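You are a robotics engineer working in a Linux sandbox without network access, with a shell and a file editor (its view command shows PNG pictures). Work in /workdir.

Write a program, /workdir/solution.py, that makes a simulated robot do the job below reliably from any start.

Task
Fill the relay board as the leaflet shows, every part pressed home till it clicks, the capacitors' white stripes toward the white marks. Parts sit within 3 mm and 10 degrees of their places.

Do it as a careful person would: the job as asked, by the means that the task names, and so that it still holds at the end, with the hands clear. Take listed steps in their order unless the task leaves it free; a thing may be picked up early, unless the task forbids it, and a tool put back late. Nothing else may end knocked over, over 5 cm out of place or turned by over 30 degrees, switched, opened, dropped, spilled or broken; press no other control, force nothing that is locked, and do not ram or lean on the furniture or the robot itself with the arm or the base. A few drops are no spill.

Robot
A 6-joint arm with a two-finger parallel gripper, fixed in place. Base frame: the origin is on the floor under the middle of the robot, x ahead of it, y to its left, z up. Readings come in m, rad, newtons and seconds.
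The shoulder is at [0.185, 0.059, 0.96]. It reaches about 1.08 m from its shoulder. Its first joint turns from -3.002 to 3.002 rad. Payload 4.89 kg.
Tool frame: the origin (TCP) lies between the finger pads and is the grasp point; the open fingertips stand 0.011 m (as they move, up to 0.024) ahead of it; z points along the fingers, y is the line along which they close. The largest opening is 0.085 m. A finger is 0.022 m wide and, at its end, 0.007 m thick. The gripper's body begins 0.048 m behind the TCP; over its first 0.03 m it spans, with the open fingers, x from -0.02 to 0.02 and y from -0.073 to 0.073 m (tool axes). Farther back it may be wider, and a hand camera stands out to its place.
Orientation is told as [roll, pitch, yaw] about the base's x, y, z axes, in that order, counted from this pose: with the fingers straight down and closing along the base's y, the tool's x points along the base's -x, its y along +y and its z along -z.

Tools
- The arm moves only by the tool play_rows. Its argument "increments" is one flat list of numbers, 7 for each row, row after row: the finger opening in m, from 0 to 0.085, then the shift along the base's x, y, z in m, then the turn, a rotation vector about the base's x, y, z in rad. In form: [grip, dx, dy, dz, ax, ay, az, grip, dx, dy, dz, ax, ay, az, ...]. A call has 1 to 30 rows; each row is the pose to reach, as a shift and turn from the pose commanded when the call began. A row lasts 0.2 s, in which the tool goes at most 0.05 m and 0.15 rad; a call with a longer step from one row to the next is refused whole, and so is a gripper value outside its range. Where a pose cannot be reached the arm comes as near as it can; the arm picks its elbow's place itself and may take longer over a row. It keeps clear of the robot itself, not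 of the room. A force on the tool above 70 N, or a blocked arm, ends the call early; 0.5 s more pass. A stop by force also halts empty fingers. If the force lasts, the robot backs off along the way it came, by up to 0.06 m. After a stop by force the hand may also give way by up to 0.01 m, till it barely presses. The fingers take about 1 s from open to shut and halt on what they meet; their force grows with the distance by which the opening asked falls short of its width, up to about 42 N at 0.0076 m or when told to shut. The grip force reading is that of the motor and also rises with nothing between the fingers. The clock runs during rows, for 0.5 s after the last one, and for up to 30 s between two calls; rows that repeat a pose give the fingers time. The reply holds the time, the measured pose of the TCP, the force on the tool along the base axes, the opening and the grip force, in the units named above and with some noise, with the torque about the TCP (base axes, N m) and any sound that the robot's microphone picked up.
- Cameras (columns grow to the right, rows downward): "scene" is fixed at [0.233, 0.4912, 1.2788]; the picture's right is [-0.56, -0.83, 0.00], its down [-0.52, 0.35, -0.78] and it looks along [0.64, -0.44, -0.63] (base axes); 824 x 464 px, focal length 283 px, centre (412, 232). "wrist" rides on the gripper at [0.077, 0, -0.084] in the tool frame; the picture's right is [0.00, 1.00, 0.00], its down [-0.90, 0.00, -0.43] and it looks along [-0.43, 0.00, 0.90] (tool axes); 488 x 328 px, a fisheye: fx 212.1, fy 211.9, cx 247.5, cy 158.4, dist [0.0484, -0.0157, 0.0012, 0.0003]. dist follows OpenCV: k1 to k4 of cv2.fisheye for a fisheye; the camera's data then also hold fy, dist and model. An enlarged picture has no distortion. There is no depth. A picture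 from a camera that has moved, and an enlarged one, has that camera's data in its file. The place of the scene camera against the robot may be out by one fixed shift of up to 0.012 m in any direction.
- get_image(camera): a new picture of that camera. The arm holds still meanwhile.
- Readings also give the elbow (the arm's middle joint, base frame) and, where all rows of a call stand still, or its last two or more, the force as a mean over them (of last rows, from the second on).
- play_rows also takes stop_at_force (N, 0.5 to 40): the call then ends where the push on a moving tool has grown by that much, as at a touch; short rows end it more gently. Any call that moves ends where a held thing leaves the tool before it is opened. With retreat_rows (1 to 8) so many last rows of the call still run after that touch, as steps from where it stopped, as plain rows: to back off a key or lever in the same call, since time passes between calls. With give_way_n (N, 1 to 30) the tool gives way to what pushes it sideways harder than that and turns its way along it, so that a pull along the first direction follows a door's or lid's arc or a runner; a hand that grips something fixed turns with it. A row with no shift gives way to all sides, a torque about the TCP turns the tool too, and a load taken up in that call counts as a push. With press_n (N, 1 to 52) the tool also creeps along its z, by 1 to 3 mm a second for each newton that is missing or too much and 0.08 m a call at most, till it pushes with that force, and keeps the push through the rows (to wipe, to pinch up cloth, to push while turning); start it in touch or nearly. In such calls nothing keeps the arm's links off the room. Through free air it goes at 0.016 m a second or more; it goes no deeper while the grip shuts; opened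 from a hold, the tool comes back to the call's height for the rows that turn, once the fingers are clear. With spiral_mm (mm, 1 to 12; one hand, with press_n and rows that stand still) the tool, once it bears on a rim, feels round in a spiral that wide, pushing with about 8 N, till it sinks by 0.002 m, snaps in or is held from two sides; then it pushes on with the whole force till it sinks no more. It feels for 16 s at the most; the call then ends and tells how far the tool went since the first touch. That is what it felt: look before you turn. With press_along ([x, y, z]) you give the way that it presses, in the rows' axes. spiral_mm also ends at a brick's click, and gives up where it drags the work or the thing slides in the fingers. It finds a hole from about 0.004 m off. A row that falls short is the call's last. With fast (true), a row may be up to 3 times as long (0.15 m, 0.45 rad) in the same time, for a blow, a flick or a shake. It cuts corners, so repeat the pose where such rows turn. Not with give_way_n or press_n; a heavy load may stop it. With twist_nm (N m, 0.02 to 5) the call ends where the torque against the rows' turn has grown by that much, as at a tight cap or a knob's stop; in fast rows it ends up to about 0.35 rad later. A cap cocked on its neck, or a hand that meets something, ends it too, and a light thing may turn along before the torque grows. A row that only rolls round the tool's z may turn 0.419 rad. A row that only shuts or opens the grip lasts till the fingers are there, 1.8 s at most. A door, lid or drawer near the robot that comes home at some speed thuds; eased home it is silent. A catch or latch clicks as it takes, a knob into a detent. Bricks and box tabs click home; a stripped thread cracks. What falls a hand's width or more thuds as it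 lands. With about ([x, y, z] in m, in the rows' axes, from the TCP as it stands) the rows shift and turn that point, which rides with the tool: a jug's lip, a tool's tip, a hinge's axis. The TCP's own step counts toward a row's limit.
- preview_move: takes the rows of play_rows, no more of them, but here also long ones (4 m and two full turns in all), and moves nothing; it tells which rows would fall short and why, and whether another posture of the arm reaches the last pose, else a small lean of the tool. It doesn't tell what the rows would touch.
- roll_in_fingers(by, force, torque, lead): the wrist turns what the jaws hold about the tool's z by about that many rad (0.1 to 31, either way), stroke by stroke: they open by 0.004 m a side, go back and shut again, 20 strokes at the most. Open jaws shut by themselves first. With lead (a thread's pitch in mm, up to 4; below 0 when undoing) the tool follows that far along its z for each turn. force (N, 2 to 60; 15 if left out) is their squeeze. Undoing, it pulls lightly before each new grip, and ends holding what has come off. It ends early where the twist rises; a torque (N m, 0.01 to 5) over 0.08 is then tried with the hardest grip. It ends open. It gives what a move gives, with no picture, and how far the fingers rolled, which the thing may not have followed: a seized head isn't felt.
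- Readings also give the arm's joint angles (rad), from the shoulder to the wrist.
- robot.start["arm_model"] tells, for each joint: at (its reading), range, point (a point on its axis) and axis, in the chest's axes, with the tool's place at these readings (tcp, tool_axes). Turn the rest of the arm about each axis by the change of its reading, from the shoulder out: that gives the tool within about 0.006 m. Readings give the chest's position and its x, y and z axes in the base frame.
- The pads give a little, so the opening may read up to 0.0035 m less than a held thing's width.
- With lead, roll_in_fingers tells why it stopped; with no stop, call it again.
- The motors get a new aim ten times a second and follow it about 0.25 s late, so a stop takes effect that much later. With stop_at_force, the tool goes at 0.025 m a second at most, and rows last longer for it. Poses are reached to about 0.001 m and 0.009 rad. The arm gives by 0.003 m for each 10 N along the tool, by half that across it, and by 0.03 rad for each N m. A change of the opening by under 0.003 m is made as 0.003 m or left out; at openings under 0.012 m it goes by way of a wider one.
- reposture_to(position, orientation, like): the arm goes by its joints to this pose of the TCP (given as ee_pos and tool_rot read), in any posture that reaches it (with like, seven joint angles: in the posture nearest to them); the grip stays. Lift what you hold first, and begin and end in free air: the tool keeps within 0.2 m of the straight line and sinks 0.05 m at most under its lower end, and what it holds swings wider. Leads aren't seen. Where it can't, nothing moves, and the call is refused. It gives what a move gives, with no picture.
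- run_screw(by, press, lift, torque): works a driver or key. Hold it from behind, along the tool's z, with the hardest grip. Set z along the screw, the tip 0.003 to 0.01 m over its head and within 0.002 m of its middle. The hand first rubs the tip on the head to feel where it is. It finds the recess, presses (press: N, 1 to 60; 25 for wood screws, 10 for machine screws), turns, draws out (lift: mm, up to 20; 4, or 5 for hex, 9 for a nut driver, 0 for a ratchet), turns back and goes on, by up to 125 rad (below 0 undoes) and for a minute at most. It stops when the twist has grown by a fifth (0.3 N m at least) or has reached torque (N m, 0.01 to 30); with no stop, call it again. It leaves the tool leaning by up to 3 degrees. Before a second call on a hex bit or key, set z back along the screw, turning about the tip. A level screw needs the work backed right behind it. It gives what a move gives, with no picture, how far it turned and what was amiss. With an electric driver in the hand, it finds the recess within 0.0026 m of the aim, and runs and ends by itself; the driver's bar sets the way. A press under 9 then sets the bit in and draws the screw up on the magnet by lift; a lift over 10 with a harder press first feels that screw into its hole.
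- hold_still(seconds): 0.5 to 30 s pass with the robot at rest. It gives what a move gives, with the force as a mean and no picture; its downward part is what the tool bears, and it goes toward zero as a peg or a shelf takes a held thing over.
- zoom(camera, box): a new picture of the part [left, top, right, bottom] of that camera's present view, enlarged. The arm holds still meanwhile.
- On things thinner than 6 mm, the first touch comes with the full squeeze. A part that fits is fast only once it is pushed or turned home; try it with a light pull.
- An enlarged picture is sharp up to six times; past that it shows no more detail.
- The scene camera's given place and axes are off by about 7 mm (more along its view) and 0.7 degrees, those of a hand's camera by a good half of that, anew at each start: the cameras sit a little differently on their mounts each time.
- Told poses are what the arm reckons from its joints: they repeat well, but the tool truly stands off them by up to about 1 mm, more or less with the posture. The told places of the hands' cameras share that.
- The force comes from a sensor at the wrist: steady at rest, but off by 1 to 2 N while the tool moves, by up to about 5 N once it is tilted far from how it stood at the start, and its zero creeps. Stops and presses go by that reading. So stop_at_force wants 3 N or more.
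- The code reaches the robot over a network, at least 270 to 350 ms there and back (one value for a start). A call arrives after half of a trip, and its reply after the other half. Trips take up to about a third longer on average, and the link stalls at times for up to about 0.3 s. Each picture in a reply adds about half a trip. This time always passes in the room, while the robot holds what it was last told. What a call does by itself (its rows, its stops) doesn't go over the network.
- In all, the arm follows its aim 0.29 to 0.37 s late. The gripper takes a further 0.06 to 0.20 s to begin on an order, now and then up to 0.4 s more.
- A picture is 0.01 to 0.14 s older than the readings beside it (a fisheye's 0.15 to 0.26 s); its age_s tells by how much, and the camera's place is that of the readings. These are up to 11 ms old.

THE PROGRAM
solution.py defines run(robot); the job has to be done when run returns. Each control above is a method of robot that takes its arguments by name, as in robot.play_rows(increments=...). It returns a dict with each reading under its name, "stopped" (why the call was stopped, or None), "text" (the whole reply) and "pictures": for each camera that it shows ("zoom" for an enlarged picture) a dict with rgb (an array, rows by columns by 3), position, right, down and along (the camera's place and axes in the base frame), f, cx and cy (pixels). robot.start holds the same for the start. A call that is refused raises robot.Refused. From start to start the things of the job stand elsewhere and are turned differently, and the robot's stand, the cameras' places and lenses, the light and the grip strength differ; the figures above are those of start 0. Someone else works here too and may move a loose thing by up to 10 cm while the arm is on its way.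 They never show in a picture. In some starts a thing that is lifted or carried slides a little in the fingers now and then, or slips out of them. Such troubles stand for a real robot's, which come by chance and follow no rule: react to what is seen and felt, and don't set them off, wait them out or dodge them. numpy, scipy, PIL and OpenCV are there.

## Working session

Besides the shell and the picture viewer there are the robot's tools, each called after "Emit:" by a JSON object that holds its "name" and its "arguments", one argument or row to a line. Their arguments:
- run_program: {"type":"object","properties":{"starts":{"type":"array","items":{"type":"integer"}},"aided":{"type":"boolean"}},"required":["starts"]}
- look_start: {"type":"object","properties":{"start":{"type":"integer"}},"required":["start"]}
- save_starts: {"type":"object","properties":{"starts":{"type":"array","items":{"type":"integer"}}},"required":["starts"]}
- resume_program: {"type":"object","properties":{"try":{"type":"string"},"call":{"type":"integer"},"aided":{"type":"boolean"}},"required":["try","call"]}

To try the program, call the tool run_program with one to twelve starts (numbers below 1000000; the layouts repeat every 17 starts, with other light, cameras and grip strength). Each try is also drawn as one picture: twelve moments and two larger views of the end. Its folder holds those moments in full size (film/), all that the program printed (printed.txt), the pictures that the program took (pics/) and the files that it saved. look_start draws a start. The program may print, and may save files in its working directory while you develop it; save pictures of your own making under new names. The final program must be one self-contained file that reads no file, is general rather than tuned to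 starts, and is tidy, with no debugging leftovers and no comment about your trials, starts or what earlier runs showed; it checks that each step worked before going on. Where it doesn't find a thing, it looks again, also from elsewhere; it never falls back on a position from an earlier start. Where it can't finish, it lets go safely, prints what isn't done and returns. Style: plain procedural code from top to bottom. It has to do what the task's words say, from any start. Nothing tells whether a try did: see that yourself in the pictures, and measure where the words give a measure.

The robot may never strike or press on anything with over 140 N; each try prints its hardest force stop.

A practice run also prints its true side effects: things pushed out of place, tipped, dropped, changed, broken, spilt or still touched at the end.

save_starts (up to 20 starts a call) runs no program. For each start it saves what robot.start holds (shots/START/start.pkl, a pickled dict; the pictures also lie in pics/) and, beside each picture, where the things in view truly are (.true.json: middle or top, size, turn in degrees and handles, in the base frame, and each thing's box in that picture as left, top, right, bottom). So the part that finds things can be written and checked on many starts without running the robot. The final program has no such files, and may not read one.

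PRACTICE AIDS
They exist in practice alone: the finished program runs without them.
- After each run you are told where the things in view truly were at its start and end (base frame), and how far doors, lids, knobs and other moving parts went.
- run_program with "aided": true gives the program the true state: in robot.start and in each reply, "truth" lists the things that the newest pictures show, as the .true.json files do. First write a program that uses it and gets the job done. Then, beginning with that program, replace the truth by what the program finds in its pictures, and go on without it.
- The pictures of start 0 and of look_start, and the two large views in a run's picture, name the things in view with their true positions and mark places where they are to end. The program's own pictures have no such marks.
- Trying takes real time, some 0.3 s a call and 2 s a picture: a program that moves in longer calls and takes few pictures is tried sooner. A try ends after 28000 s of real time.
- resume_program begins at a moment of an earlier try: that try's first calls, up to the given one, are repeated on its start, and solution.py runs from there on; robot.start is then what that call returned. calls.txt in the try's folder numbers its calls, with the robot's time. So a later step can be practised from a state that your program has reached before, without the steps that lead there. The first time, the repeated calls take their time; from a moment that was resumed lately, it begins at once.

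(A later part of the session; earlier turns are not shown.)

```bash
cd /workdir; cat src/f_find.py
```

```text
# ---------------------------------------------------------------- finding how a part lies

LOOSE, FIRM = np.diag([0.02] * 3 + [20] * 3), np.diag([3.0] * 3 + [3000] * 3)
world = Record(table=None, board=None, foams=[None, None], leaflet=None, parts=[], scan=[], first_places=[])


def level_give(at, slide=0.02, tilt=3000):
    """Stiffness that lets a thing slide and turn on the table, but hardly rise or tilt."""
    up = np.outer(at[2, :3], at[2, :3])
    return np.block([[slide * np.eye(3) + tilt / 1000 * up, 0 * up], [0 * up, 10 * up + tilt * (np.eye(3) - up)]])


def resting(part, up, heading, place):
    """Pose of a part that rests at this place with the given one of its axes up."""
    level = unit(np.cross(up, Z)) if abs(up[2]) < 0.9 else X
    axes = turn(Z * heading) @ np.array([level, np.cross(up, level), up])
    if part.barrel and abs(up[2]) < 0.9:
        below = part.high[0]
    else:
        below = -((corners(part.form.low, part.form.high) - part.middle) @ up).min()
    return pose(place + Z * below - axes @ part.middle, axes)


def colour_match(form, at, view, others):
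    """How well each pixel on a shape has its colour, and how much of the body's colour lies round it."""
    eye = view.camera[:3, 3]
    pixels, depth = project(view, apply(at, corners(form.low - 3, form.high + 3)))
    pixels = np.stack(np.meshgrid(*np.linspace(pixels.min(0), pixels.max(0), 48).T), -1)
    rays = np.c_[(pixels.reshape(-1, 2) - view.centre) / view.f, np.ones(48 * 48)] @ view.camera[:3, :3].T
    back = inverse(at)
    far = cast(form, apply(back, eye), rays @ back[:3, :3].T).min(0)
    hit = np.isfinite(far)
    points = eye + np.where(hit, far, depth.min())[:, None] * rays
    seen = inside(view, pixels).ravel() & ~hidden(points, eye, [*view.hand, *others])
    local, body = apply(back, points), sample(colour_map(view, form.solids[0].colour), pixels).ravel()
    agreement, other = body.copy(), (1 - body) * (1 - 0.6 * sample(colour_map(view, "table"), pixels).ravel())
    for solid in form.paint:
        if solid.colour != form.solids[0].colour:
            within = ((local > solid.low - 0.05) & (local < solid.high + 0.05)).all(1)
            mark = sample(colour_map(view, "red"), pixels).ravel() if solid.colour == "red" else other
            agreement[within] = mark[within]
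    rim = cv2.dilate(hit.reshape(48, 48).astype(np.uint8), np.ones((5, 5), np.uint8)).ravel() > hit
    return agreement[seen & hit], body[seen & rim]


def edge_support(form, at, views, others=(), reach=1.0):
    """The share of a shape's edges that the views bear out, and the same weighed by how many they show."""
    found = count = 0.0
    for view in views:
        match = match_edges(form, at, view, reach, others)
        if match:
            found += (match.weight * np.exp(-(match.error / np.maximum(0.4 * reach, 0.7 * match.scale)) ** 2)).sum()
            count += np.where(match.soft, 0.2, 1).sum()
    return found / (count + 5), (found - 0.4 * count) / (0.3 * len(form.edges) * len(views))


def judge(form, at, views, others=(), reach=1.0):
    """How well a shape at this pose explains the views, in edges and in colours."""
    on, around = (np.concatenate(m) for m in zip(*(colour_match(form, at, view, others) for view in views)))
    contrast = on.sum() / (len(on) + 5) - around.sum() / (len(around) + 5)
    return edge_support(form, at, views, others, reach)[1] + max(contrast, 0)


def alike(part, a, b, degrees=35):
    """Whether two poses of a part are turned about the same, where its symmetries are allowed for."""
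    return ((a @ part.ways) * b)[:, :3, :3].sum((1, 2)).max() > 1 + 2 * np.cos(degrees * DEG)


def other_ways(part, at):
    """The poses that fill about the same room, each once."""
    size = part.high - part.low
    rolls = turn(np.arange(0, 360, 20 if part.barrel else 360)[:, None] * DEG * Z)
    turns = [a for a in Rotation.create_group("O").as_matrix() if (abs(a) @ size < 1.45 * size).all()]
    ways = []
    for way in (at @ pose(part.middle, a @ roll) @ pose(-part.middle) for a in turns for roll in rolls):
        if not any(alike(part, way, known, 10) for known in ways):
            ways.append(way)
    return ways


def best_fit(part, starts, views, others, close=True):
    """Fit the part from each starting pose. Gives the best score and its pose."""
    rough = [refine(part.coarse, at, views[:2], (7, 4, 2.1), level_give(at), others) for at in starts]
    rough.sort(key=lambda at: -judge(part.coarse, at, views[:2], others, 2.0))
    fits = [refine(part.coarse, at, views, (3, 2.1, 1.2, 0.8), LOOSE if close else level_give(at, 0.02, 300), others)
            for at in rough[:3]]
    return max(((judge(part.coarse, at, views, others), at) for at in fits), key=lambda fit: fit[0])


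def best_way(part, at, views, others):
    """Settle which way round a part lies. Gives its pose, its score and its lead over the other ways."""
    ways = sorted(other_ways(part, at), key=lambda way: -judge(part.coarse, way, views, others, 2.5))
    fits = [refine(part.coarse, way, views, (2.1, 1.2, 0.8), LOOSE, others) for way in ways[:8]]
    scores = np.array([judge(part.form, at, views, others) for at in fits])
    best = refine(part.form, fits[scores.argmax()], views, (1.2, 0.8, 0.5), LOOSE, others)
    second = max((score for score, at in zip(scores, fits) if not alike(part, at, best)), default=0)
    return best, scores.max(), scores.max() - second


def striped(part, at, views, others, give):
    """Turn a capacitor till its stripe is where the views show a pale band. Gives its pose and how sure that is."""
    angles = np.arange(-180, 180, 3) * DEG
    out, scores = np.c_[np.sin(angles), -np.cos(angles), 0 * angles], np.zeros(len(angles))
    offset = (angles - angles[:, None] + np.pi) % (2 * np.pi) - np.pi
    bands = np.array([abs(offset - middle * DEG) < 10 * DEG for middle in (-40, -13, 13, 40)], float)
    for view in views:
        eye = view.camera[:3, 3]
        for radius, z, normals in ((10.5, 40.2, Z), (11.3, 40.2, Z), (12.5, 12, out), (12.5, 28, out)):
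            points = apply(at, radius * out + z * Z)
            pixels = project(view, points)[0]
            seen = (dot(normals @ at[:3, :3].T, unit(eye - points)) > 0.2) & inside(view, pixels)
            seen &= ~hidden(points, eye, [*view.hand, *others])
            pale = np.log(sample(view.smooth, pixels[None])[0, :, 1] + 8)
            means = np.where(bands @ seen > 2, bands @ (seen * pale) / (bands @ seen + 1e-6), np.nan)
            steps = np.nan_to_num(means[[1, 2]] - means[[0, 3]]).clip(-1, 1)
            scores += steps.min(0) + 0.25 * steps.sum(0)
    best = angles[scores.argmax()]
    lead = scores.max() - scores[np.cos(angles - best) < 0.5].max()
    if lead > 0.4 and abs(best) > 14 * DEG:
        at = refine(part.form, at @ pose(axes=turn(best * Z)), views, (1.2, 0.8, 0.5), give, others)
    return at, lead / 10


def ground_under(point):
    """The point of the table, the board or a foam block that lies under a point."""
    height = 0
    for form, at in fixtures():
        if form is not LEAFLET and (abs(apply(inverse(at), point)) < form.highs[0])[:2].all():
            height = form.highs[0, 2]
    return np.r_[point[:2], world.table[2, 3] + height]


def nearest_side(part, direction):
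    """The outward normal of that side of a part which faces most nearly this way, in the part's frame."""
    if part.barrel and abs(direction[2]) < 0.7:
        return unit(direction * (X + Y))
    return np.sign(direction) * np.eye(3)[abs(direction).argmax()]


def levelled(part, at):
    """The nearest pose in which a part lies flat on the ground."""
    flat, middle = nearest_side(part, at[2, :3]), apply(at, part.middle)
    middle[2] = apply(resting(part, flat, 0, ground_under(middle)), part.middle)[2]
    return pose(middle, at[:3, :3] @ turn(np.cross(flat, at[2, :3]))) @ pose(-part.middle)


def rested(part, at):
    """The pose in which a part lies flat, if this one is hardly another."""
    level = levelled(part, at)
    return level if angle(at, level) < 4 * DEG and -2.5 < apply(at - level, part.middle)[2] < 1.2 else at


def propped(part, at):
    """Poses round this one in which the part leans on something."""
    middle = apply(at, part.middle)
    return [pose(middle + 0.15 * tilt * Z, turn(turn(Z * a * DEG) @ X * tilt * DEG)) @ pose(-middle) @ at
            for tilt in (14, 28) for a in range(0, 360, 45)]


def lying_near(part, place):
    """Poses in which a part may rest at a place."""
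    starts = []
    for at in (resting(part, up, heading * DEG, place) for up in part.rests for heading in range(0, 360, 30)):
        if len(part.ways) == 1 or not any(alike(part, at, known, 10) for known in starts):
            starts.append(at)
    return starts


def views_of(point, views, others, most=3):
    """The sharpest of the views that show this point."""
    good = [v for v in views if inside(v, project(v, point)[0], 12) and not in_the_way(v.hand, point, 8, [v])
            and not in_the_way(others, point + 8 * Z, 0, [v])]
    return sorted(good, key=lambda v: np.linalg.norm(v.camera[:3, 3] - point) / v.f)[:most]


def fixtures():
    found = [(BOARD, world.board), (LEAFLET, world.leaflet), *zip(FOAMS, world.foams)]
    return [(form, at) for form, at in found if at is not None]


def things(but=None):
    return fixtures() + [(p.coarse, p.at) for p in world.parts if p.at is not None and p is not but]


def loose_parts():
    return [part for part in world.parts if part.at is not None and not part.home]


def find_leaflet(views):
    turns = np.arange(-30, 31, 3) * DEG
    spot, _ = find_rectangles(views, "paper", world.table @ pose([0, 240, 0]), (120, 100), (421, 70, 20), turns,
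                              [(BOARD, world.board)], 5)[0]
    fits = [spot @ pose([x, -35, 0], turn(-29.7 * DEG * X)) for x in (-12, 0, 12)]
    fits = [refine(LEAFLET, at, views, (14, 9, 5, 3, 2), level_give(at)) for at in fits]
    world.leaflet = max(fits, key=lambda at: edge_support(LEAFLET, at, views, reach=3)[1])


def find_foam(side, views):
    """Find the left (0) or the right (1) foam block."""
    near, form = world.table @ pose([560 * side - 280, 0, 0]), FOAMS[side]
    spot, _ = find_rectangles(views, "pink", near, (150, 150), (196, 124, 18), np.arange(-40, 41, 4) * DEG, step=4)[0]
    world.foams[side] = refine(form, spot, views, (7, 4, 2.5, 1.5, 1), level_give(spot))


def colour_spots(part, views, frame, reach, known, most=1):
    """Places within reach of a frame's origin where the part's colour stands out, and by how much."""
    size = np.sort(part.high - part.low)[::-1]
    turns = span(0, np.pi, 15 * DEG) if size[0] > 60 else [0]
    footprint = (*(size[:2] if size[0] > 60 else [np.sqrt(size[0] * size[1])] * 2), 0.7 * size[2])
    found = find_rectangles(views, part.colour, frame, reach, footprint, turns, known, most=most)
    return [(spot[:3, 3], contrast) for spot, contrast in found if contrast > 0.15]


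def middle_of(part):
    return apply(part.at, part.middle)


def lose(part, near):
    """Forget how a part lies; it is to be looked for near this point."""
    part.at, part.last_seen = None, near


def find_parts(parts, views):
    """Give each of these parts the place in the views that suits it best, if there is one."""
    area = world.table @ pose([0, 125, 0])
    for group in ([p for p in parts if p.colour not in PALE], *([p for p in parts if p.colour == c] for c in PALE)):
        known, fits = things(), []
        for part in {p.name: p for p in group}.values():
            spots = colour_spots(part, views, area, (560, 325), known, 5)
            for place, contrast in spots:
                seen = views_of(place + 12 * Z, views, known)
                if seen and contrast > 0.35 * spots[0][1]:
                    others = in_the_way(known, place + 12 * Z, part.form.radius + 5, seen)
                    score, at = best_fit(part, lying_near(part, place), seen, others, close=False)
                    fits.append((score + contrast, part.name, at))
        for score, name, at in sorted(fits, key=lambda fit: -fit[0]):
            part = next((p for p in group if p.name == name and p.at is None), None)
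            if part and score > 0.6 and all(np.linalg.norm(apply(at, part.middle) - middle_of(p)) > 14
                                            for p in world.parts if p.at is not None):
                part.at = at
    for view in views:
        view.maps = {}


def fit_closely(part, views):
    """Fit a part to close views of the place where it is thought to be.

    Gives its score, its lead over the other ways round, and the share of its edges that each view bears out.
    """
    known, ground = things(but=part), ground_under(middle_of(part))
    place = ground_under((colour_spots(part, views, pose(ground), (22, 22), known) or [(ground, 0)])[0][0])
    others = in_the_way(known, middle_of(part), part.form.radius + 10, views)
    standing = [shifted(goal, 3 * Z) for goal in socket_goals(part)[:2] + pocket_goals(part)
                if np.linalg.norm(goal[:3, 3] - place) < 40]
    score, at = best_fit(part, [part.at, *standing, *lying_near(part, place)], views, others)
    at, score, lead = best_way(part, at, views, others)
    if score < 1.1 or rested(part, at) is at:
        leaning = best_fit(part, propped(part, at) + propped(part, levelled(part, at)), views, others)[1]
        at, score, lead = max((at, score, lead), best_way(part, leaning, views, others), key=lambda fit: fit[1])
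    if part.name == "capacitor":
        at, lead = striped(part, at, views, others, LOOSE)
    part.at = max((rested(part, at) @ way for way in part.ways), key=lambda way: np.trace(way[:3, :3].T @ part.at[:3, :3]))
    singly = [edge_support(part.form, refine(part.form, at, [v], (1.4, 0.8), FIRM, others), [v], others)[0] for v in views]
    return score, lead, np.median(singly)
```

```bash
cd /workdir; cat src/g_arm.py src/h_room.py src/i_look.py
```

```text
# ---------------------------------------------------------------- moving the arm

DOWN = np.diag([-1.0, 1, -1])
JOINT_LOW, JOINT_HIGH = np.array([-2.9, -1.5, 0.22, -1.0, 0.45, -2.9]), np.array([2.9, 1.8, 2.75, 4.6, 2.7, 2.9])
arm = Record(robot=None, shoulder=None, aim=None, tool=None, opening=85.0, width=85.0, force=None, clicks=0,
             rests=0, held=None, hold=None, taken_at=None)


class Trouble(Exception):
    """A step didn't work."""


def take(reply):
    axes = Rotation.from_euler("xyz", reply["tool_rot"]).as_matrix() @ DOWN
    arm.tool, arm.width = pose(1000 * np.array(reply["ee_pos"]), axes), 1000 * reply["gripper_width"]
    arm.force = np.array(reply.get("mean force", reply["wrist_force"]))
    arm.clicks += any(sound in str(reply.get("heard")) for sound in ("snap", "click"))


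def posture(tools):
    """For tool poses: base turn, wrist pitch, wrist roll and tool spin, and the wrist's place in the arm's plane."""
    wrist = tools[..., :3, 3] - 242 * tools[..., :3, 2] - arm.shoulder
    out = np.sqrt(np.maximum(wrist[..., 0] ** 2 + wrist[..., 1] ** 2 - 134 ** 2, 1))
    base = np.arctan2(wrist[..., 1], wrist[..., 0]) - np.arctan2(134, out)
    m = turn(-base[..., None] * Z) @ tools[..., :3, :3] @ DOWN
    pitch = np.arctan2(m[..., 0, 2], m[..., 2, 2])
    angles = np.stack([base, pitch, -np.arcsin(m[..., 1, 2].clip(-1, 1)), np.arctan2(m[..., 1, 0], m[..., 1, 1])], -1)
    return angles, out - 100 * np.cos(pitch), wrist[..., 2] + 100 * np.sin(pitch)


def arm_links(tools):
    """Whether the arm reaches these tool poses, and points along its wrist and forearm."""
    angles, out, up = posture(tools)
    base, pitch, roll, spin = angles.T
    elbow = np.arccos(np.clip((out ** 2 + up ** 2 - 425 ** 2 - 392 ** 2) / (2 * 425 * 392), -1, 1))
    lift = np.arctan2(out, up) - np.arctan2(392 * np.sin(elbow), 425 + 392 * np.cos(elbow))
    joints = np.c_[base, lift, elbow, lift + elbow - pitch, np.pi / 2 - roll, -spin]
    links = [np.c_[out - back * np.sin(lift + elbow), np.full(len(out), side), up - back * np.cos(lift + elbow)]
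             for back, side in ((0, 140), (0, 65), (0, 0), (90, 0), (180, 0))]
    points = np.einsum("nij,knj->nki", turn(base[:, None] * Z), links) + arm.shoulder
    return ((joints > JOINT_LOW) & (joints < JOINT_HIGH)).all(1), points


def eased(count):
    """Shares of a way for rows that start and stop gently, and are never longer than 1 / count."""
    if count <= 1:
        return np.ones(1)
    rows = int(np.ceil(count)) + 3
    speeds = np.minimum(np.minimum(np.arange(rows) + 1, rows - np.arange(rows)) / 3, 1)
    return np.cumsum(speeds) / speeds.sum()


def line(a, b, step=45):
    shift, spin = b[:3, 3] - a[:3, 3], turn_between(a, b)
    return [pose(a[:3, 3] + s * shift, turn(s * spin) @ a[:3, :3])
            for s in eased(max(distance(a, b) / step, angle(a, b) / 0.125))]


def swing(a, b, step):
    """A straight way between two poses on which the wrist's joints turn evenly."""
    start, end = posture(a)[0], posture(b)[0]

    def between(share):
        angles = start + share * (end - start)
        axes = turn(angles[0] * Z) @ Rotation.from_euler("YXZ", angles[1:]).as_matrix() @ DOWN
        return pose(a[:3, 3] + share * (b[:3, 3] - a[:3, 3]), axes)

    spin = max(angle(between(s), between(s + 0.1)) for s in np.arange(10) / 10) * 10
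    return [between(s) for s in eased(max(distance(a, b) / step, spin / 0.122))]


def play(poses, **options):
    """One call of rows. Gives why it stopped early, or None."""
    rows = [[arm.opening / 1000, *(p[:3, 3] - arm.aim[:3, 3]) / 1000, *turn_between(arm.aim, p)] for p in poses]
    width = arm.width
    reply = arm.robot.play_rows(increments=[float(value) for row in rows for value in row], **options)
    take(reply)
    arm.aim, arm.rests = (arm.tool, 0) if reply["stopped"] else (poses[-1], arm.rests)
    if arm.held and (arm.width < width - 4 or "left the tool" in str(reply["stopped"])):
        lose(arm.held, arm.tool[:3, 3])
        arm.held = None
        raise Trouble("it slipped out of the fingers")
    return reply["stopped"]


def follow(path, rest=1):
    """Go through free air along these poses, and rest there for some rows."""
    path = path + path[-1:] * rest
    while path:
        count = next((i for i, p in enumerate(path[:30]) if angle(arm.aim, p) > 2.0), 30)
        stopped = play(path[:count])
        path = path[count:]
        if stopped:
            raise Trouble(f"the arm was {stopped}")
    miss = twist_between(arm.aim, arm.tool)
    if np.linalg.norm(miss[:3]) > 12 or np.linalg.norm(miss[3:]) > 0.06:
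        note("short", miss, posture(arm.aim)[0], _D.joints)  #DBG
        arm.aim, arm.rests = arm.tool, 0
        raise Trouble("the arm fell short")
    if rest > 1:
        note("miss", arm.rests, (arm.tool - arm.aim)[:3, 3], miss[3:] * 1000)  #DBG
        arm.rests += 1
        arm.aim = nudged(arm.aim, miss / min(arm.rests, 4))


def move(target, step=45, rest=1):
    follow(line(arm.aim, target, step), rest)


def feel(target, force, step=4.5, start=None):
    """Go slowly to a pose, by way of start if given, until the force grows by so much. Gives whether it did."""
    path = [] if start is None else line(arm.aim, start, 3)
    start = arm.aim if start is None else start
    count = int(np.clip(np.ceil(distance(start, target) / step), 1, 29 - len(path)))
    shift, spin = (target - start)[:3, 3], turn_between(start, target)
    path += [pose(start[:3, 3] + s * shift, turn(s * spin) @ start[:3, :3]) for s in np.arange(1, count + 1) / count]
    return bool(play(path + [target], stop_at_force=force))


def set_fingers(opening):
    arm.opening = float(np.clip(opening, 0, 85))
    play([arm.aim] * 2)


# ---------------------------------------------------------------- keeping clear

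CELL, CORNER, CELLS = 1.5, np.array([100.0, -1000.0]), (900, 1340)
BACK = shape([block("wall", 0, 540, 0, 1600, 120, 900), block("box", 490, 420, 0, 230, 130, 100)], 999)


def height_map(present):
    """Heights of the table and of these things on it, each grown sideways for fingers, hand and arm."""
    heights = np.full(CELLS, world.board[2, 3], np.float32)
    for form, at in [(BACK, world.board), *present]:
        back = inverse(at)
        for solid in form.solids:
            box = (apply(at, corners(solid.low, solid.high))[:, :2] - CORNER) / CELL
            (x0, y0), (x1, y1) = np.clip([box.min(0) - 1, box.max(0) + 2], 0, CELLS).astype(int)
            xy = np.mgrid[x0:x1, y0:y1].reshape(2, -1).T * CELL + CORNER
            grown = Record(lows=solid.low[None], highs=solid.high[None], barrels=[solid.barrel])
            drop = cast(grown, apply(back, np.c_[xy, np.full(len(xy), 2000)]), -back[:3, 2], -0.2)
            heights[x0:x1, y0:y1] = np.maximum(heights[x0:x1, y0:y1], 2000 - drop.reshape(x1 - x0, y1 - y0))
    return [cv2.dilate(heights, np.ones((n, n), np.uint8)) for n in (3, 11, 55)]


def height_at(heights, points):
    cells = np.clip((points[..., :2] - CORNER) / CELL + 0.5, 0, np.array(CELLS) - 1).astype(int)
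    return heights[cells[..., 0], cells[..., 1]]


def above(heights, points):
    """For each set of points, how far the lowest one is above the map."""
    return (points[..., 2] - height_at(heights, points)).min(-1)


def carried(tools, points):
    return points @ tools[:, :3, :3].transpose(0, 2, 1) + tools[:, None, :3, 3]


def has_room(tools, opening, heights, spare=None):
    """Whether the arm reaches each of these poses with nothing in the hand's way.

    With spare, that much more must be free below it, and the fingers keep farther off too.
    """
    free, links = arm_links(tools)
    free &= above(heights[2], links) > 55
    fingers = finger_poses(tools, opening)
    for on_finger, on_hand in zip(FINGER_POINTS, HAND_POINTS):
        for finger in fingers:
            free[free] = above(heights[bool(spare)], carried(finger[free], on_finger)) > (spare or 1.3)
        free[free] = above(heights[1], carried(tools[free], on_hand)) > 6 + (spare or 0)
    return free


def route(origin, target, heights):
    """The lowest free way between two poses: up, across and down. None if there is none."""
    for rise in (0, 12, 24, 36, 50, 70, 100, 140, 190, 250, 320):
        level = min(origin[2, 3], target[2, 3]) + rise
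        start, end = (shifted(p, Z * max(0, level - p[2, 3])) for p in (origin, target))
        across = swing(start, end, 30 if arm.held else 45)
        check = np.array([start] + [p for a, b in zip([start] + across, across) for p in line(a, b, 20)[1::2] or [b]])
        if arm.held and above(heights[1], carried(check @ arm.hold, arm.held.skin)).min() < 7:
            continue
        if has_room(check, max(arm.opening, arm.width), heights, 9).all():
            return (line(origin, start, 30) if start[2, 3] > origin[2, 3] else []) + across + (
                line(end, target, 30) if end[2, 3] > target[2, 3] else [])
    return None


def drawn_in(tool):
    """The same pose, but well within the arm's reach and above everything on the table."""
    middle = waiting_pose()
    return pose((tool[:3, 3] * (X + Y) + middle[:3, 3] * (X + Y + 2 * Z)) / 2, tool[:3, :3])


def find_way(target, heights):
    """A free way from where the arm is: direct if there is one, else by way of poses nearer to the robot."""
    first, last = drawn_in(arm.aim), drawn_in(target)
    for stops in ([], [first], [last], [first, last], [first, waiting_pose(), last]):
        pieces = [route(a, b, heights) for a, b in zip([arm.aim] + stops, stops + [target])]
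        if all(pieces):
            return sum(pieces, [])
    return None


def travel(target, heights, rest=1):
    path = find_way(target, heights)
    if path is None:
        raise Trouble("there is no free way")
    follow(path, rest)


def waiting_pose():
    return pose(apply(world.board, [0, -130, 240]), DOWN)


# ---------------------------------------------------------------- looking

def camera_pose(picture):
    axes = np.array([picture["right"], picture["down"], picture["along"]]).T
    return pose(1000 * np.array(picture["position"]), Rotation.from_matrix(axes).as_matrix())


def new_view(picture, source):
    rgb = np.asarray(picture["rgb"])[..., :3]
    view = Record(rgb=rgb, smooth=cv2.GaussianBlur(rgb.astype(np.float32), (0, 0), 0.8), camera=camera_pose(picture),
                  f=picture["f"], centre=np.array([picture["cx"], picture["cy"]]) - 0.5, source=source, maps={}, hand=[])
    if source == "wrist":
        view.camera, view.tool = arm.tool @ cameras.mount, arm.tool
        view.hand = [(FINGER, at) for at in finger_poses(arm.tool, arm.width)]
    return view


def picture(point, radius):
    """An enlarged picture from the wrist camera of the space round a point."""
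    lens = arm.robot.start["pictures"]["wrist"]
    local = apply(inverse(arm.tool @ cameras.mount), point)
    off = np.arctan2(np.hypot(*local[:2]), local[2])
    bent = off * (1 + sum(k * off ** (2 * i + 2) for i, k in enumerate(lens["dist"])))
    half = int(np.clip(lens["f"] * np.arctan(radius / np.linalg.norm(local)), 40, 112))
    middle = unit(local[:2]) * bent * lens["f"] + [lens["cx"], lens["cy"]]
    column, row = np.clip(middle, half, np.array(lens["rgb"].shape[1::-1]) - half).astype(int).tolist()
    reply = arm.robot.zoom(camera="wrist", box=[column - half, row - half, column + half, row + half])
    return new_view(reply["pictures"]["zoom"], "wrist")


def slanted(heading, slant):
    """Direction that leans from the vertical toward a heading."""
    return np.array([np.cos(heading) * np.sin(slant), np.sin(heading) * np.sin(slant), np.cos(slant)])


def viewpoints(point, toward, far, inward=10 * DEG):
    """Tool poses, at all spins, whose camera sees a point from this direction and distance."""
    sight = turn(-inward * Y) @ Z
    level = unit(np.cross(toward, X))
    frame = np.array([level, np.cross(-toward, level), -toward]).T
    axes = frame @ turn(span(0, 2 * np.pi, 20 * DEG)[:, None] * Z) @ np.array([np.cross(Y, sight), Y, sight])
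    return np.array([pose(point + far * toward - a @ cameras.mount[:3, 3], a) for a in axes])


def effort(tools):
    """A measure of the time that the arm needs to get to these poses."""
    turning = np.linalg.norm(posture(tools)[0] - posture(arm.aim)[0], axis=-1)
    return np.maximum(turning / 0.6, np.linalg.norm(tools[..., :3, 3] - arm.aim[:3, 3], axis=-1) / 220)


def look(point, radius, choices, heights, spin=None):
    """Take a picture from the first of the choices (direction, distance) that the hand can get to."""
    for toward, far in choices:
        tools = viewpoints(point, toward, far)
        cost = effort(tools) if spin is None else abs(posture(tools)[0][:, 3] - spin)
        cost[~has_room(tools, arm.opening, heights, 12)] = np.inf
        path = np.isfinite(cost.min()) and find_way(tools[cost.argmin()], heights)
        if path:
            follow(path, rest=3)
            return picture(point, radius)
    return None


def calibrate(views):
    """Fit the board's pose and the wrist camera's true place on its mount to views of the board."""
    give, prior = np.diag([0.03] * 3 + [30] * 3 + [0.3] * 3 + [3e4] * 3), cameras.mount
    for reach in (7, 5, 3, 2, 1.4, 1, 0.7):
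        rows, errors, weights = [], [], []
        for view in views:
            view.camera = view.tool @ cameras.mount
            match = match_edges(BOARD, world.board, view, reach)
            if match:
                on_board, in_camera = match.normal @ world.board[:3, :3], match.normal @ view.camera[:3, :3]
                seen = apply(inverse(view.camera), match.world)
                rows.append(np.c_[on_board, np.cross(match.local, on_board), -in_camera, -np.cross(seen, in_camera)])
                errors.append(match.error)
                weights.append(match.weight)
        step = solve(np.vstack(rows), np.concatenate(errors), np.concatenate(weights), 0.5 * reach, give,
                     np.r_[np.zeros(6), twist_between(cameras.mount, prior)])
        world.board, cameras.mount = nudged(world.board, step[:6]), nudged(cameras.mount, step[6:])
    for view in views:
        view.camera = view.tool @ cameras.mount


def balance(views):
    """Take the wrist camera's colour cast from the bare table round the board."""
    ring = grid(world.board, np.arange(-400, 400, 8), np.array([-170, -150, -130, 130, 150]), 0)
    colours = np.vstack([sample(v.smooth, pixels)[inside(v, pixels)] for v in views for pixels in project(v, ring)[:1]])
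    cameras.white["wrist"] = np.median(colours / (colours[:, 1:2] + 1), 0) / TABLE_TINT
    for view in views:
        view.maps = {}


def scan(heights, turned=0.0):
    """Overlapping pictures of the whole table, taken at a slant so that the lamps don't glare."""
    views, stops = [], [(x, -50) for x in (400, 200, 0, -200, -400)] + [(x, 210) for x in (-400, -220, 0, 220, 400)]
    for number, (x, y) in enumerate(stops):
        heading = np.pi + turned + (35 * DEG if number % 2 else -35 * DEG)
        choices = [(slanted(heading + change * DEG, slant * DEG), far) for far in (430, 500)
                   for slant in (24, 34, 12) for change in (0, 40, -40)]
        views.append(look(apply(world.board, [x, y, 0]), 250, choices, heights))
    return [view for view in views if view]


def around(heading, slant, far):
    """Directions and distances for a look, starting with the wanted one."""
    changes = [(turned, lower, back) for turned in (0, 25, -25, 50, -50, 80, -80) for lower in (0, 12, 25, 40)
               for back in (0, 50, 120)]
    changes.sort(key=lambda c: abs(c[0]) + 2.2 * c[1] + 0.7 * c[2])
    return [(slanted(heading + turned * DEG, slant - lower * DEG), far + back) for turned, lower, back in changes]


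def air(height):
    """A layer over the table that the hand keeps out of while things in it may be unknown."""
    return shape([block("air", 0, 150, 0, 1400, 700, height)], 999), world.board


def find_board():
    """Find the board in the scene camera, scan the table, and calibrate the wrist camera on the board."""
    start, size = arm.robot.start, (289, 199, 16.6)
    cameras.mount = inverse(arm.tool) @ camera_pose(start["pictures"]["wrist"])
    scene, ahead = new_view(start["pictures"]["scene"], "scene"), pose([700, 0, 740], turn(-90 * DEG * Z))
    world.board = find_rectangles([scene], "board", ahead, (350, 250), size, np.arange(-90, 90, 6) * DEG, step=6)[0][0]
    views = scan(height_map([air(270)]))
    world.board = find_rectangles(views, "board", world.board, (45, 45), size, np.arange(-6, 7, 1.5) * DEG)[0][0]
    calibrate(views)
    balance(views)
    find_leaflet(views)
    heights = height_map([*fixtures(), air(60)])
    stops = ((60, 0, 270, 32, 1.9), (-50, 20, 90, 32, 0.8), (0, 0, 0, 18, 0), (-70, 0, 270, 30, -0.3),
             (50, 0, 210, 32, -1.0), (-60, 0, 150, 32, -1.9))
    close = [look(apply(world.board, [x, y, 25]), 110, around(heading * DEG, slant * DEG, 230), heights, spin)
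             for x, y, heading, slant, spin in stops]
    calibrate([view for view in close if view])
    for view in views:
        view.camera = view.tool @ cameras.mount
    return views


def examine(part):
    """Look closely at a part from both its ends, and settle how it lies."""
    heights, views, score, place = height_map([*things(), air(45)]), [], 0, middle_of(part)
    for turned in (20, 200, 320, 140):
        axis = part.at[:3, 2 if abs(part.at[2, 2]) < 0.7 else 0]
        view = look(middle_of(part), 62, around(np.arctan2(axis[1], axis[0]) + turned * DEG, 40 * DEG, 200), heights)
        views += [view] if view else []
        if len(views) > 1:
            score, lead = fit_closely(part, views)
            note("examine", part.name, len(views), score, lead, at=part.at)  #DBG
            if score > 0.9 and lead > 0.08 or score < 0.2:
                break
    if score < 0.55:
        lose(part, place)
        raise Trouble("it isn't where it was")


def search(part):
    """Look for a part round the place where it was last seen, then all over the table."""
    heights = height_map([*things(), air(60)])
    if part.last_seen is not None:
        place = np.r_[part.last_seen[:2], world.board[2, 3]]
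        views = [look(place, 190, around(heading * DEG, 25 * DEG, 330), heights) for heading in (100, 180, 260)]
        find_parts([part], [view for view in views if view])
        note("searched near", part.name, part.at is not None and part.score, at=part.at)  #DBG
    if part.at is None:
        find_parts([part], scan(heights))
        note("searched all", part.name, part.at is not None and part.score, at=part.at)  #DBG
    if part.at is None:
        part.last_seen = None
        raise Trouble("it is nowhere to be seen")
```

```bash
cd /workdir; cat src/j_plan.py
```

```text
# ---------------------------------------------------------------- choosing a grip

def pad_face(part, across):
    """For fingers that close along this axis: the part's width, its middle, and the points that a pad may cover."""
    low, high = part.low.copy(), part.high.copy()
    if abs(across[2]) > 0.5:
        lowest = part.form.lows[:, 2] == part.form.low[2]
        low = np.r_[np.minimum(part.form.lows[lowest].min(0)[:2], -3), part.form.low[2]]
        high[:2] = -low[:2]
        first, second = X * high[0], Y * high[1]
    else:
        side = np.cross(across, Z)
        first, second = side * (4 if part.barrel else abs(side) @ high), Z * (high[2] - low[2]) / 2
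    width = 2 * high[0] if part.barrel and abs(across[2]) < 0.5 else abs(across) @ (high - low)
    a, b = np.meshgrid(*(span(-1, 1, 2 / np.linalg.norm(v)) for v in (first, second)))
    return width, (low + high) / 2, a.reshape(-1, 1) * first + b.reshape(-1, 1) * second


def grips(part, at):
    """The ways to hold a part that lies at a pose: tool poses in the part's frame, widths, and merits."""
    up, tools, widths, merits = at[2, :3], [], [], []
    for across in [*(turn(Z * a * DEG) @ X for a in range(0, 360, 15 if part.barrel else 90)), Z, -Z]:
        width, middle, face = pad_face(part, across)
        if abs(across @ up) > 0.55 or width > 70:
            continue
        top = Z if abs(across[2]) < 0.5 else unit(up * (X + Y))
        for lean in range(-180, 180, 15 if up[2] > 0.9 or top is not Z else 5):
            ahead = -turn(across * lean * DEG) @ top
            if ahead @ up > -0.5:
                continue
            side = np.cross(across, ahead)
            x, z = face @ side, face @ ahead
            shift, depth = (a.ravel() for a in np.meshgrid(np.arange(-9, 10, 3), np.arange(5, 31, 1.5) + z.min()))
            covered = (abs(x - shift[:, None]) < 11) & (z < depth[:, None])
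            count = covered.sum(1)
            off_centre = np.linalg.norm((covered @ face)[:, :2], axis=1) / (count + 1)
            good = (count >= 9) & (depth < z.max() + 4)
            poses = np.tile(pose(middle, np.array([side, across, ahead]).T), (good.sum(), 1, 1))
            poses[:, :3, 3] += np.outer(shift, side)[good] + np.outer(depth - fingertip(width), ahead)[good]
            tools.append(poses)
            widths.append(np.full(good.sum(), width))
            merits.append((np.sqrt(np.minimum(count / 60, 1)) - 0.015 * off_centre - 0.004 * abs(shift)
                           - 0.002 * (depth - z.min()) - 0.6 * abs(across @ up) - 0.3 * abs(across[2]))[good])
    return Record(tools=np.vstack(tools), widths=np.concatenate(widths), merits=np.concatenate(merits))


def chosen(choices, index):
    return Record(**{name: values[index] for name, values in vars(choices).items()})


def fit_for_setting(choices):
    """Those grips with which a part can be set into a socket; best where the camera then sees it well."""
    lean = np.arccos(np.clip(-choices.tools[:, 2, 2], -1, 1)) / DEG
    camera_low = choices.tools[:, 2, 0] < -0.1
    cost = np.where(lean < 25, 0.02 * lean, 0.5 + 0.012 * abs(lean - 52) * ~camera_low) + 0.4 * camera_low
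    return chosen(Record(tools=choices.tools, widths=choices.widths, merits=choices.merits - cost),
                  (lean < 56) & (abs(choices.tools[:, 2, 1]) < 0.1))


def fit_for_laying(choices, at):
    """The same grips, best where the hand stands upright."""
    return Record(tools=choices.tools, widths=choices.widths,
                  merits=choices.merits - 0.8 * (choices.tools[:, :3, 2] @ at[2, :3] + 1))


def way_up(tools):
    """The steepest direction in which open fingers can leave what is between them."""
    across = tools[..., :3, 1]
    return unit(Z - across * across[..., 2:])


def can_grip(tools, widths, spare, heights):
    """Whether the hand can come down to these poses with its fingers so much wider, and close them there."""
    free = has_room(tools, widths + spare, heights)
    free[free] = has_room(tools[free], widths[free], heights)
    raised = tools[free]
    raised[:, :3, 3] += 25 * way_up(raised)
    free[free] = has_room(raised, widths[free] + spare, heights)
    return free


def batches(choices):
    """The grips in lots, the best first."""
    order = np.argsort(-choices.merits)
    return (chosen(choices, order[i:i + 250]) for i in range(0, len(order), 250))


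def best_leg(kind, choices, at, goals, heights, spares=(12, 6)):
    """The best grip that has room both where the part lies and at one of the goals; None if none has."""
    for spare in spares:
        for batch in batches(choices):
            batch = chosen(batch, can_grip(at @ batch.tools, batch.widths, spare, heights))
            merits = np.array([np.where(can_grip(goal @ batch.tools, batch.widths, 7, heights), batch.merits
                                        - 0.02 * abs(posture(goal @ batch.tools)[0][:, 3]), -np.inf) for goal in goals])
            if np.isfinite(merits).any():
                goal, best = np.unravel_index(merits.argmax(), merits.shape)
                return Record(kind=kind, grip=batch.tools[best], width=batch.widths[best],
                              opening=batch.widths[best] + spare, goal=goals[goal])
    return None


def socket_goals(part):
    return [world.board @ part.socket @ way for way in part.ways if way[2, 2] > 0]


def pocket_goals(part):
    """The part's poses in the free pockets of the foam blocks."""
    goals = [world.foams[side] @ pose([x, y, 18], turn(Z * a)) for side, x, y in part.pockets for a in (0, np.pi)]
    return [goal for goal in goals if all(np.linalg.norm(middle_of(p) - goal[:3, 3]) > 45
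                                          for p in loose_parts() if p is not part)]


def on_table(point):
    x, y, _ = apply(inverse(world.board), point)
    return abs(x) < 500 and -170 < y < 400


def free_places(near, heights):
    """Free places on the table, clear of its front edge and of the leaflet; the handiest first."""
    places = grid(world.board, np.arange(-440, 441, 20), np.arange(-160, 141, 20), 0).reshape(-1, 3)
    places = places[above(heights[2], places[:, None]) > -1]
    cost = np.linalg.norm(places - near, axis=1) + 0.3 * np.linalg.norm(places - world.board[:3, 3], axis=1)
    result = []
    for place in places[np.argsort(cost)]:
        if all(np.linalg.norm(place - known) > 35 for known in result):
            result.append(place)
    return result[:25]


def onward_grip(part, up, goals, heights):
    """The best grip with which a part that rests on the table with this axis up can be set into one of the goals."""
    level = resting(part, up, 0, world.board[:3, 3])
    choices = fit_for_setting(grips(part, level))
    tips = np.concatenate([carried(f, FINGER_POINTS[0]) for f in finger_poses(level @ choices.tools, choices.widths)], 1)
    for batch in batches(chosen(choices, tips[..., 2].min(1) > world.board[2, 3] + 1.5)):
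        good = np.any([can_grip(goal @ batch.tools, batch.widths, 7, heights) for goal in goals], 0)
        if good.any():
            return chosen(batch, good.argmax())
    return None


def laying_grips(part, heights, yaws):
    """Grips that have room where the part lies. Those that are askew by a yaw turn it into line as they close."""
    for yaw in yaws:
        at = pose(middle_of(part), turn(Z * yaw * DEG)) @ pose(-middle_of(part)) @ part.at
        choices, spares = fit_for_laying(grips(part, at), at), np.array([12, 6]) + 0.5 * abs(yaw)
        for batch in batches(choices):
            batch = chosen(batch, can_grip(at @ batch.tools, batch.widths, spares[1], heights))
            if len(batch.tools):
                yield at, batch, spares


def laying_leg(part, up, onward, heights, yaws):
    """A leg that lays the part on a free place with this axis up, turned so that the onward grip has room."""
    spots = []
    for place in free_places(middle_of(part), heights):
        rests = np.array([resting(part, up, heading * DEG, place) for heading in range(0, 360, 15)])
        good = np.ones(len(rests), bool) if onward is None else can_grip(
            rests @ onward.tools, np.full(len(rests), onward.widths), 16, heights)
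        good &= np.roll(good, 1) & np.roll(good, -1)
        spots += [rests[good][::1 + good.sum() // 8]] if good.any() else []
        if len(spots) == 4:
            break
    for at, batch, spares in laying_grips(part, heights, yaws):
        batch = chosen(batch, batch.tools[:, :3, 2] @ up < -0.55)
        for rests in spots if len(batch.tools) else []:
            leg = best_leg("table", batch, at, rests, heights, spares)
            if leg:
                leg.grip = inverse(part.at) @ at @ leg.grip
                return leg
    return None


def resting_ways(part):
    """Axes that may point up when the part is laid down; those nearest to how it lies now come first."""
    up = part.at[2, :3]
    sides = [turn(Z * a * DEG) @ unit(up * (X + Y) + 1e-3 * X) for a in (0, 50, -50)] if part.barrel else [X, -X, Y, -Y]
    ways = sides if part.pockets else [Z] + sides * (part.name != "fuse cover")
    return sorted((way for way in ways if way @ up > -0.3), key=lambda way: -way @ up)


def touching(point):
    """Tool poses at which the closed fingertips rest on a point, the most upright first."""
    angles = [(heading, lean, spin) for lean in (0, 15, 30, 37, 44, 51) for spin in (0, 180, 90, 270)
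              for heading in range(0, 360, 6 if lean > 15 else 30)]
    tools = np.array([pose(axes=axes @ DOWN) for axes in Rotation.from_euler("ZYZ", angles, degrees=True).as_matrix()])
    tips = carried(tools, corners([-11, -7.5, fingertip(0)], [11, 7.5, fingertip(0)]))
    lowest = tips[..., 2:] < tips[..., 2:].min(1, keepdims=True) + 0.1
    tools[:, :3, 3] = point - (tips * lowest).sum(1) / lowest.sum(1)
    return tools


def top_of(part):
    """The point on a part's upper side that lies above its middle."""
    body = Record(lows=part.low[None], highs=part.high[None], barrels=[part.barrel])
    drop = cast(body, part.middle + 100 * part.at[2:3, :3], -part.at[2, :3]).min()
    return middle_of(part) + (100 - drop) * Z


def dragging_leg(part, heights):
    """A leg that slides the part, under the closed fingertips, to where it can be gripped."""
    choices = grips(part, part.at)
    choices = chosen(choices, np.random.default_rng(0).permutation(len(choices.tools))[:400])
    core, tools = apply(part.at, 0.6 * part.skin + 0.4 * part.middle), touching(top_of(part))
    tools = tools[has_room(tools, 0, heights)]
    for far in (40, 70, 100, 140) if len(tools) else ():
        for heading in sorted(range(-180, 180, 15), key=abs):
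            shifts = np.outer(span(0, far + 15, 8), turn(Z * heading * DEG) @ -world.board[:3, 1])
            if above(heights[0], core + shifts[:, None]).min() < -3.5 or not on_table(middle_of(part) + shifts[-1]):
                continue
            free = np.all([can_grip(shifted(part.at, s) @ choices.tools, choices.widths, 12, heights)
                           for s in shifts[[-1, -4]]], 0)
            passing = free.sum() > 5 and np.all([has_room(pose(s) @ tools, 0, heights) for s in shifts[::2]], 0)
            if np.any(passing):
                return Record(kind="drag", grip=inverse(part.at) @ tools[passing.argmax()], opening=0,
                              goal=shifted(part.at, shifts[-2]))
    return None


def plan(part, heights):
    """The next leg of a part's way: into its socket, into a foam pocket, or to a better place on the table."""
    if part.ways[-1][2, 2] < 0 and part.at[2, 2] < 0:
        part.at = part.at @ part.ways[-1]
    setting, options = fit_for_setting(grips(part, part.at)), []
    for number, up in enumerate(resting_ways(part)):
        for kind, goals in (("socket", socket_goals(part)), ("pocket", pocket_goals(part))):
            leg = best_leg(kind, setting, part.at, goals, heights) if goals and number == 0 else None
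            onward = onward_grip(part, up, goals, heights) if goals and not leg else None
            if onward:
                options.append((up, onward))
                leg = laying_leg(part, up, onward, heights, (0,))
            if leg:
                return leg
    legs = (laying_leg(part, up, onward, heights, (8, -8, 16, -16, 28, -28)) for up, onward in options[:2])
    return next(filter(None, legs), None) or dragging_leg(part, heights)
```

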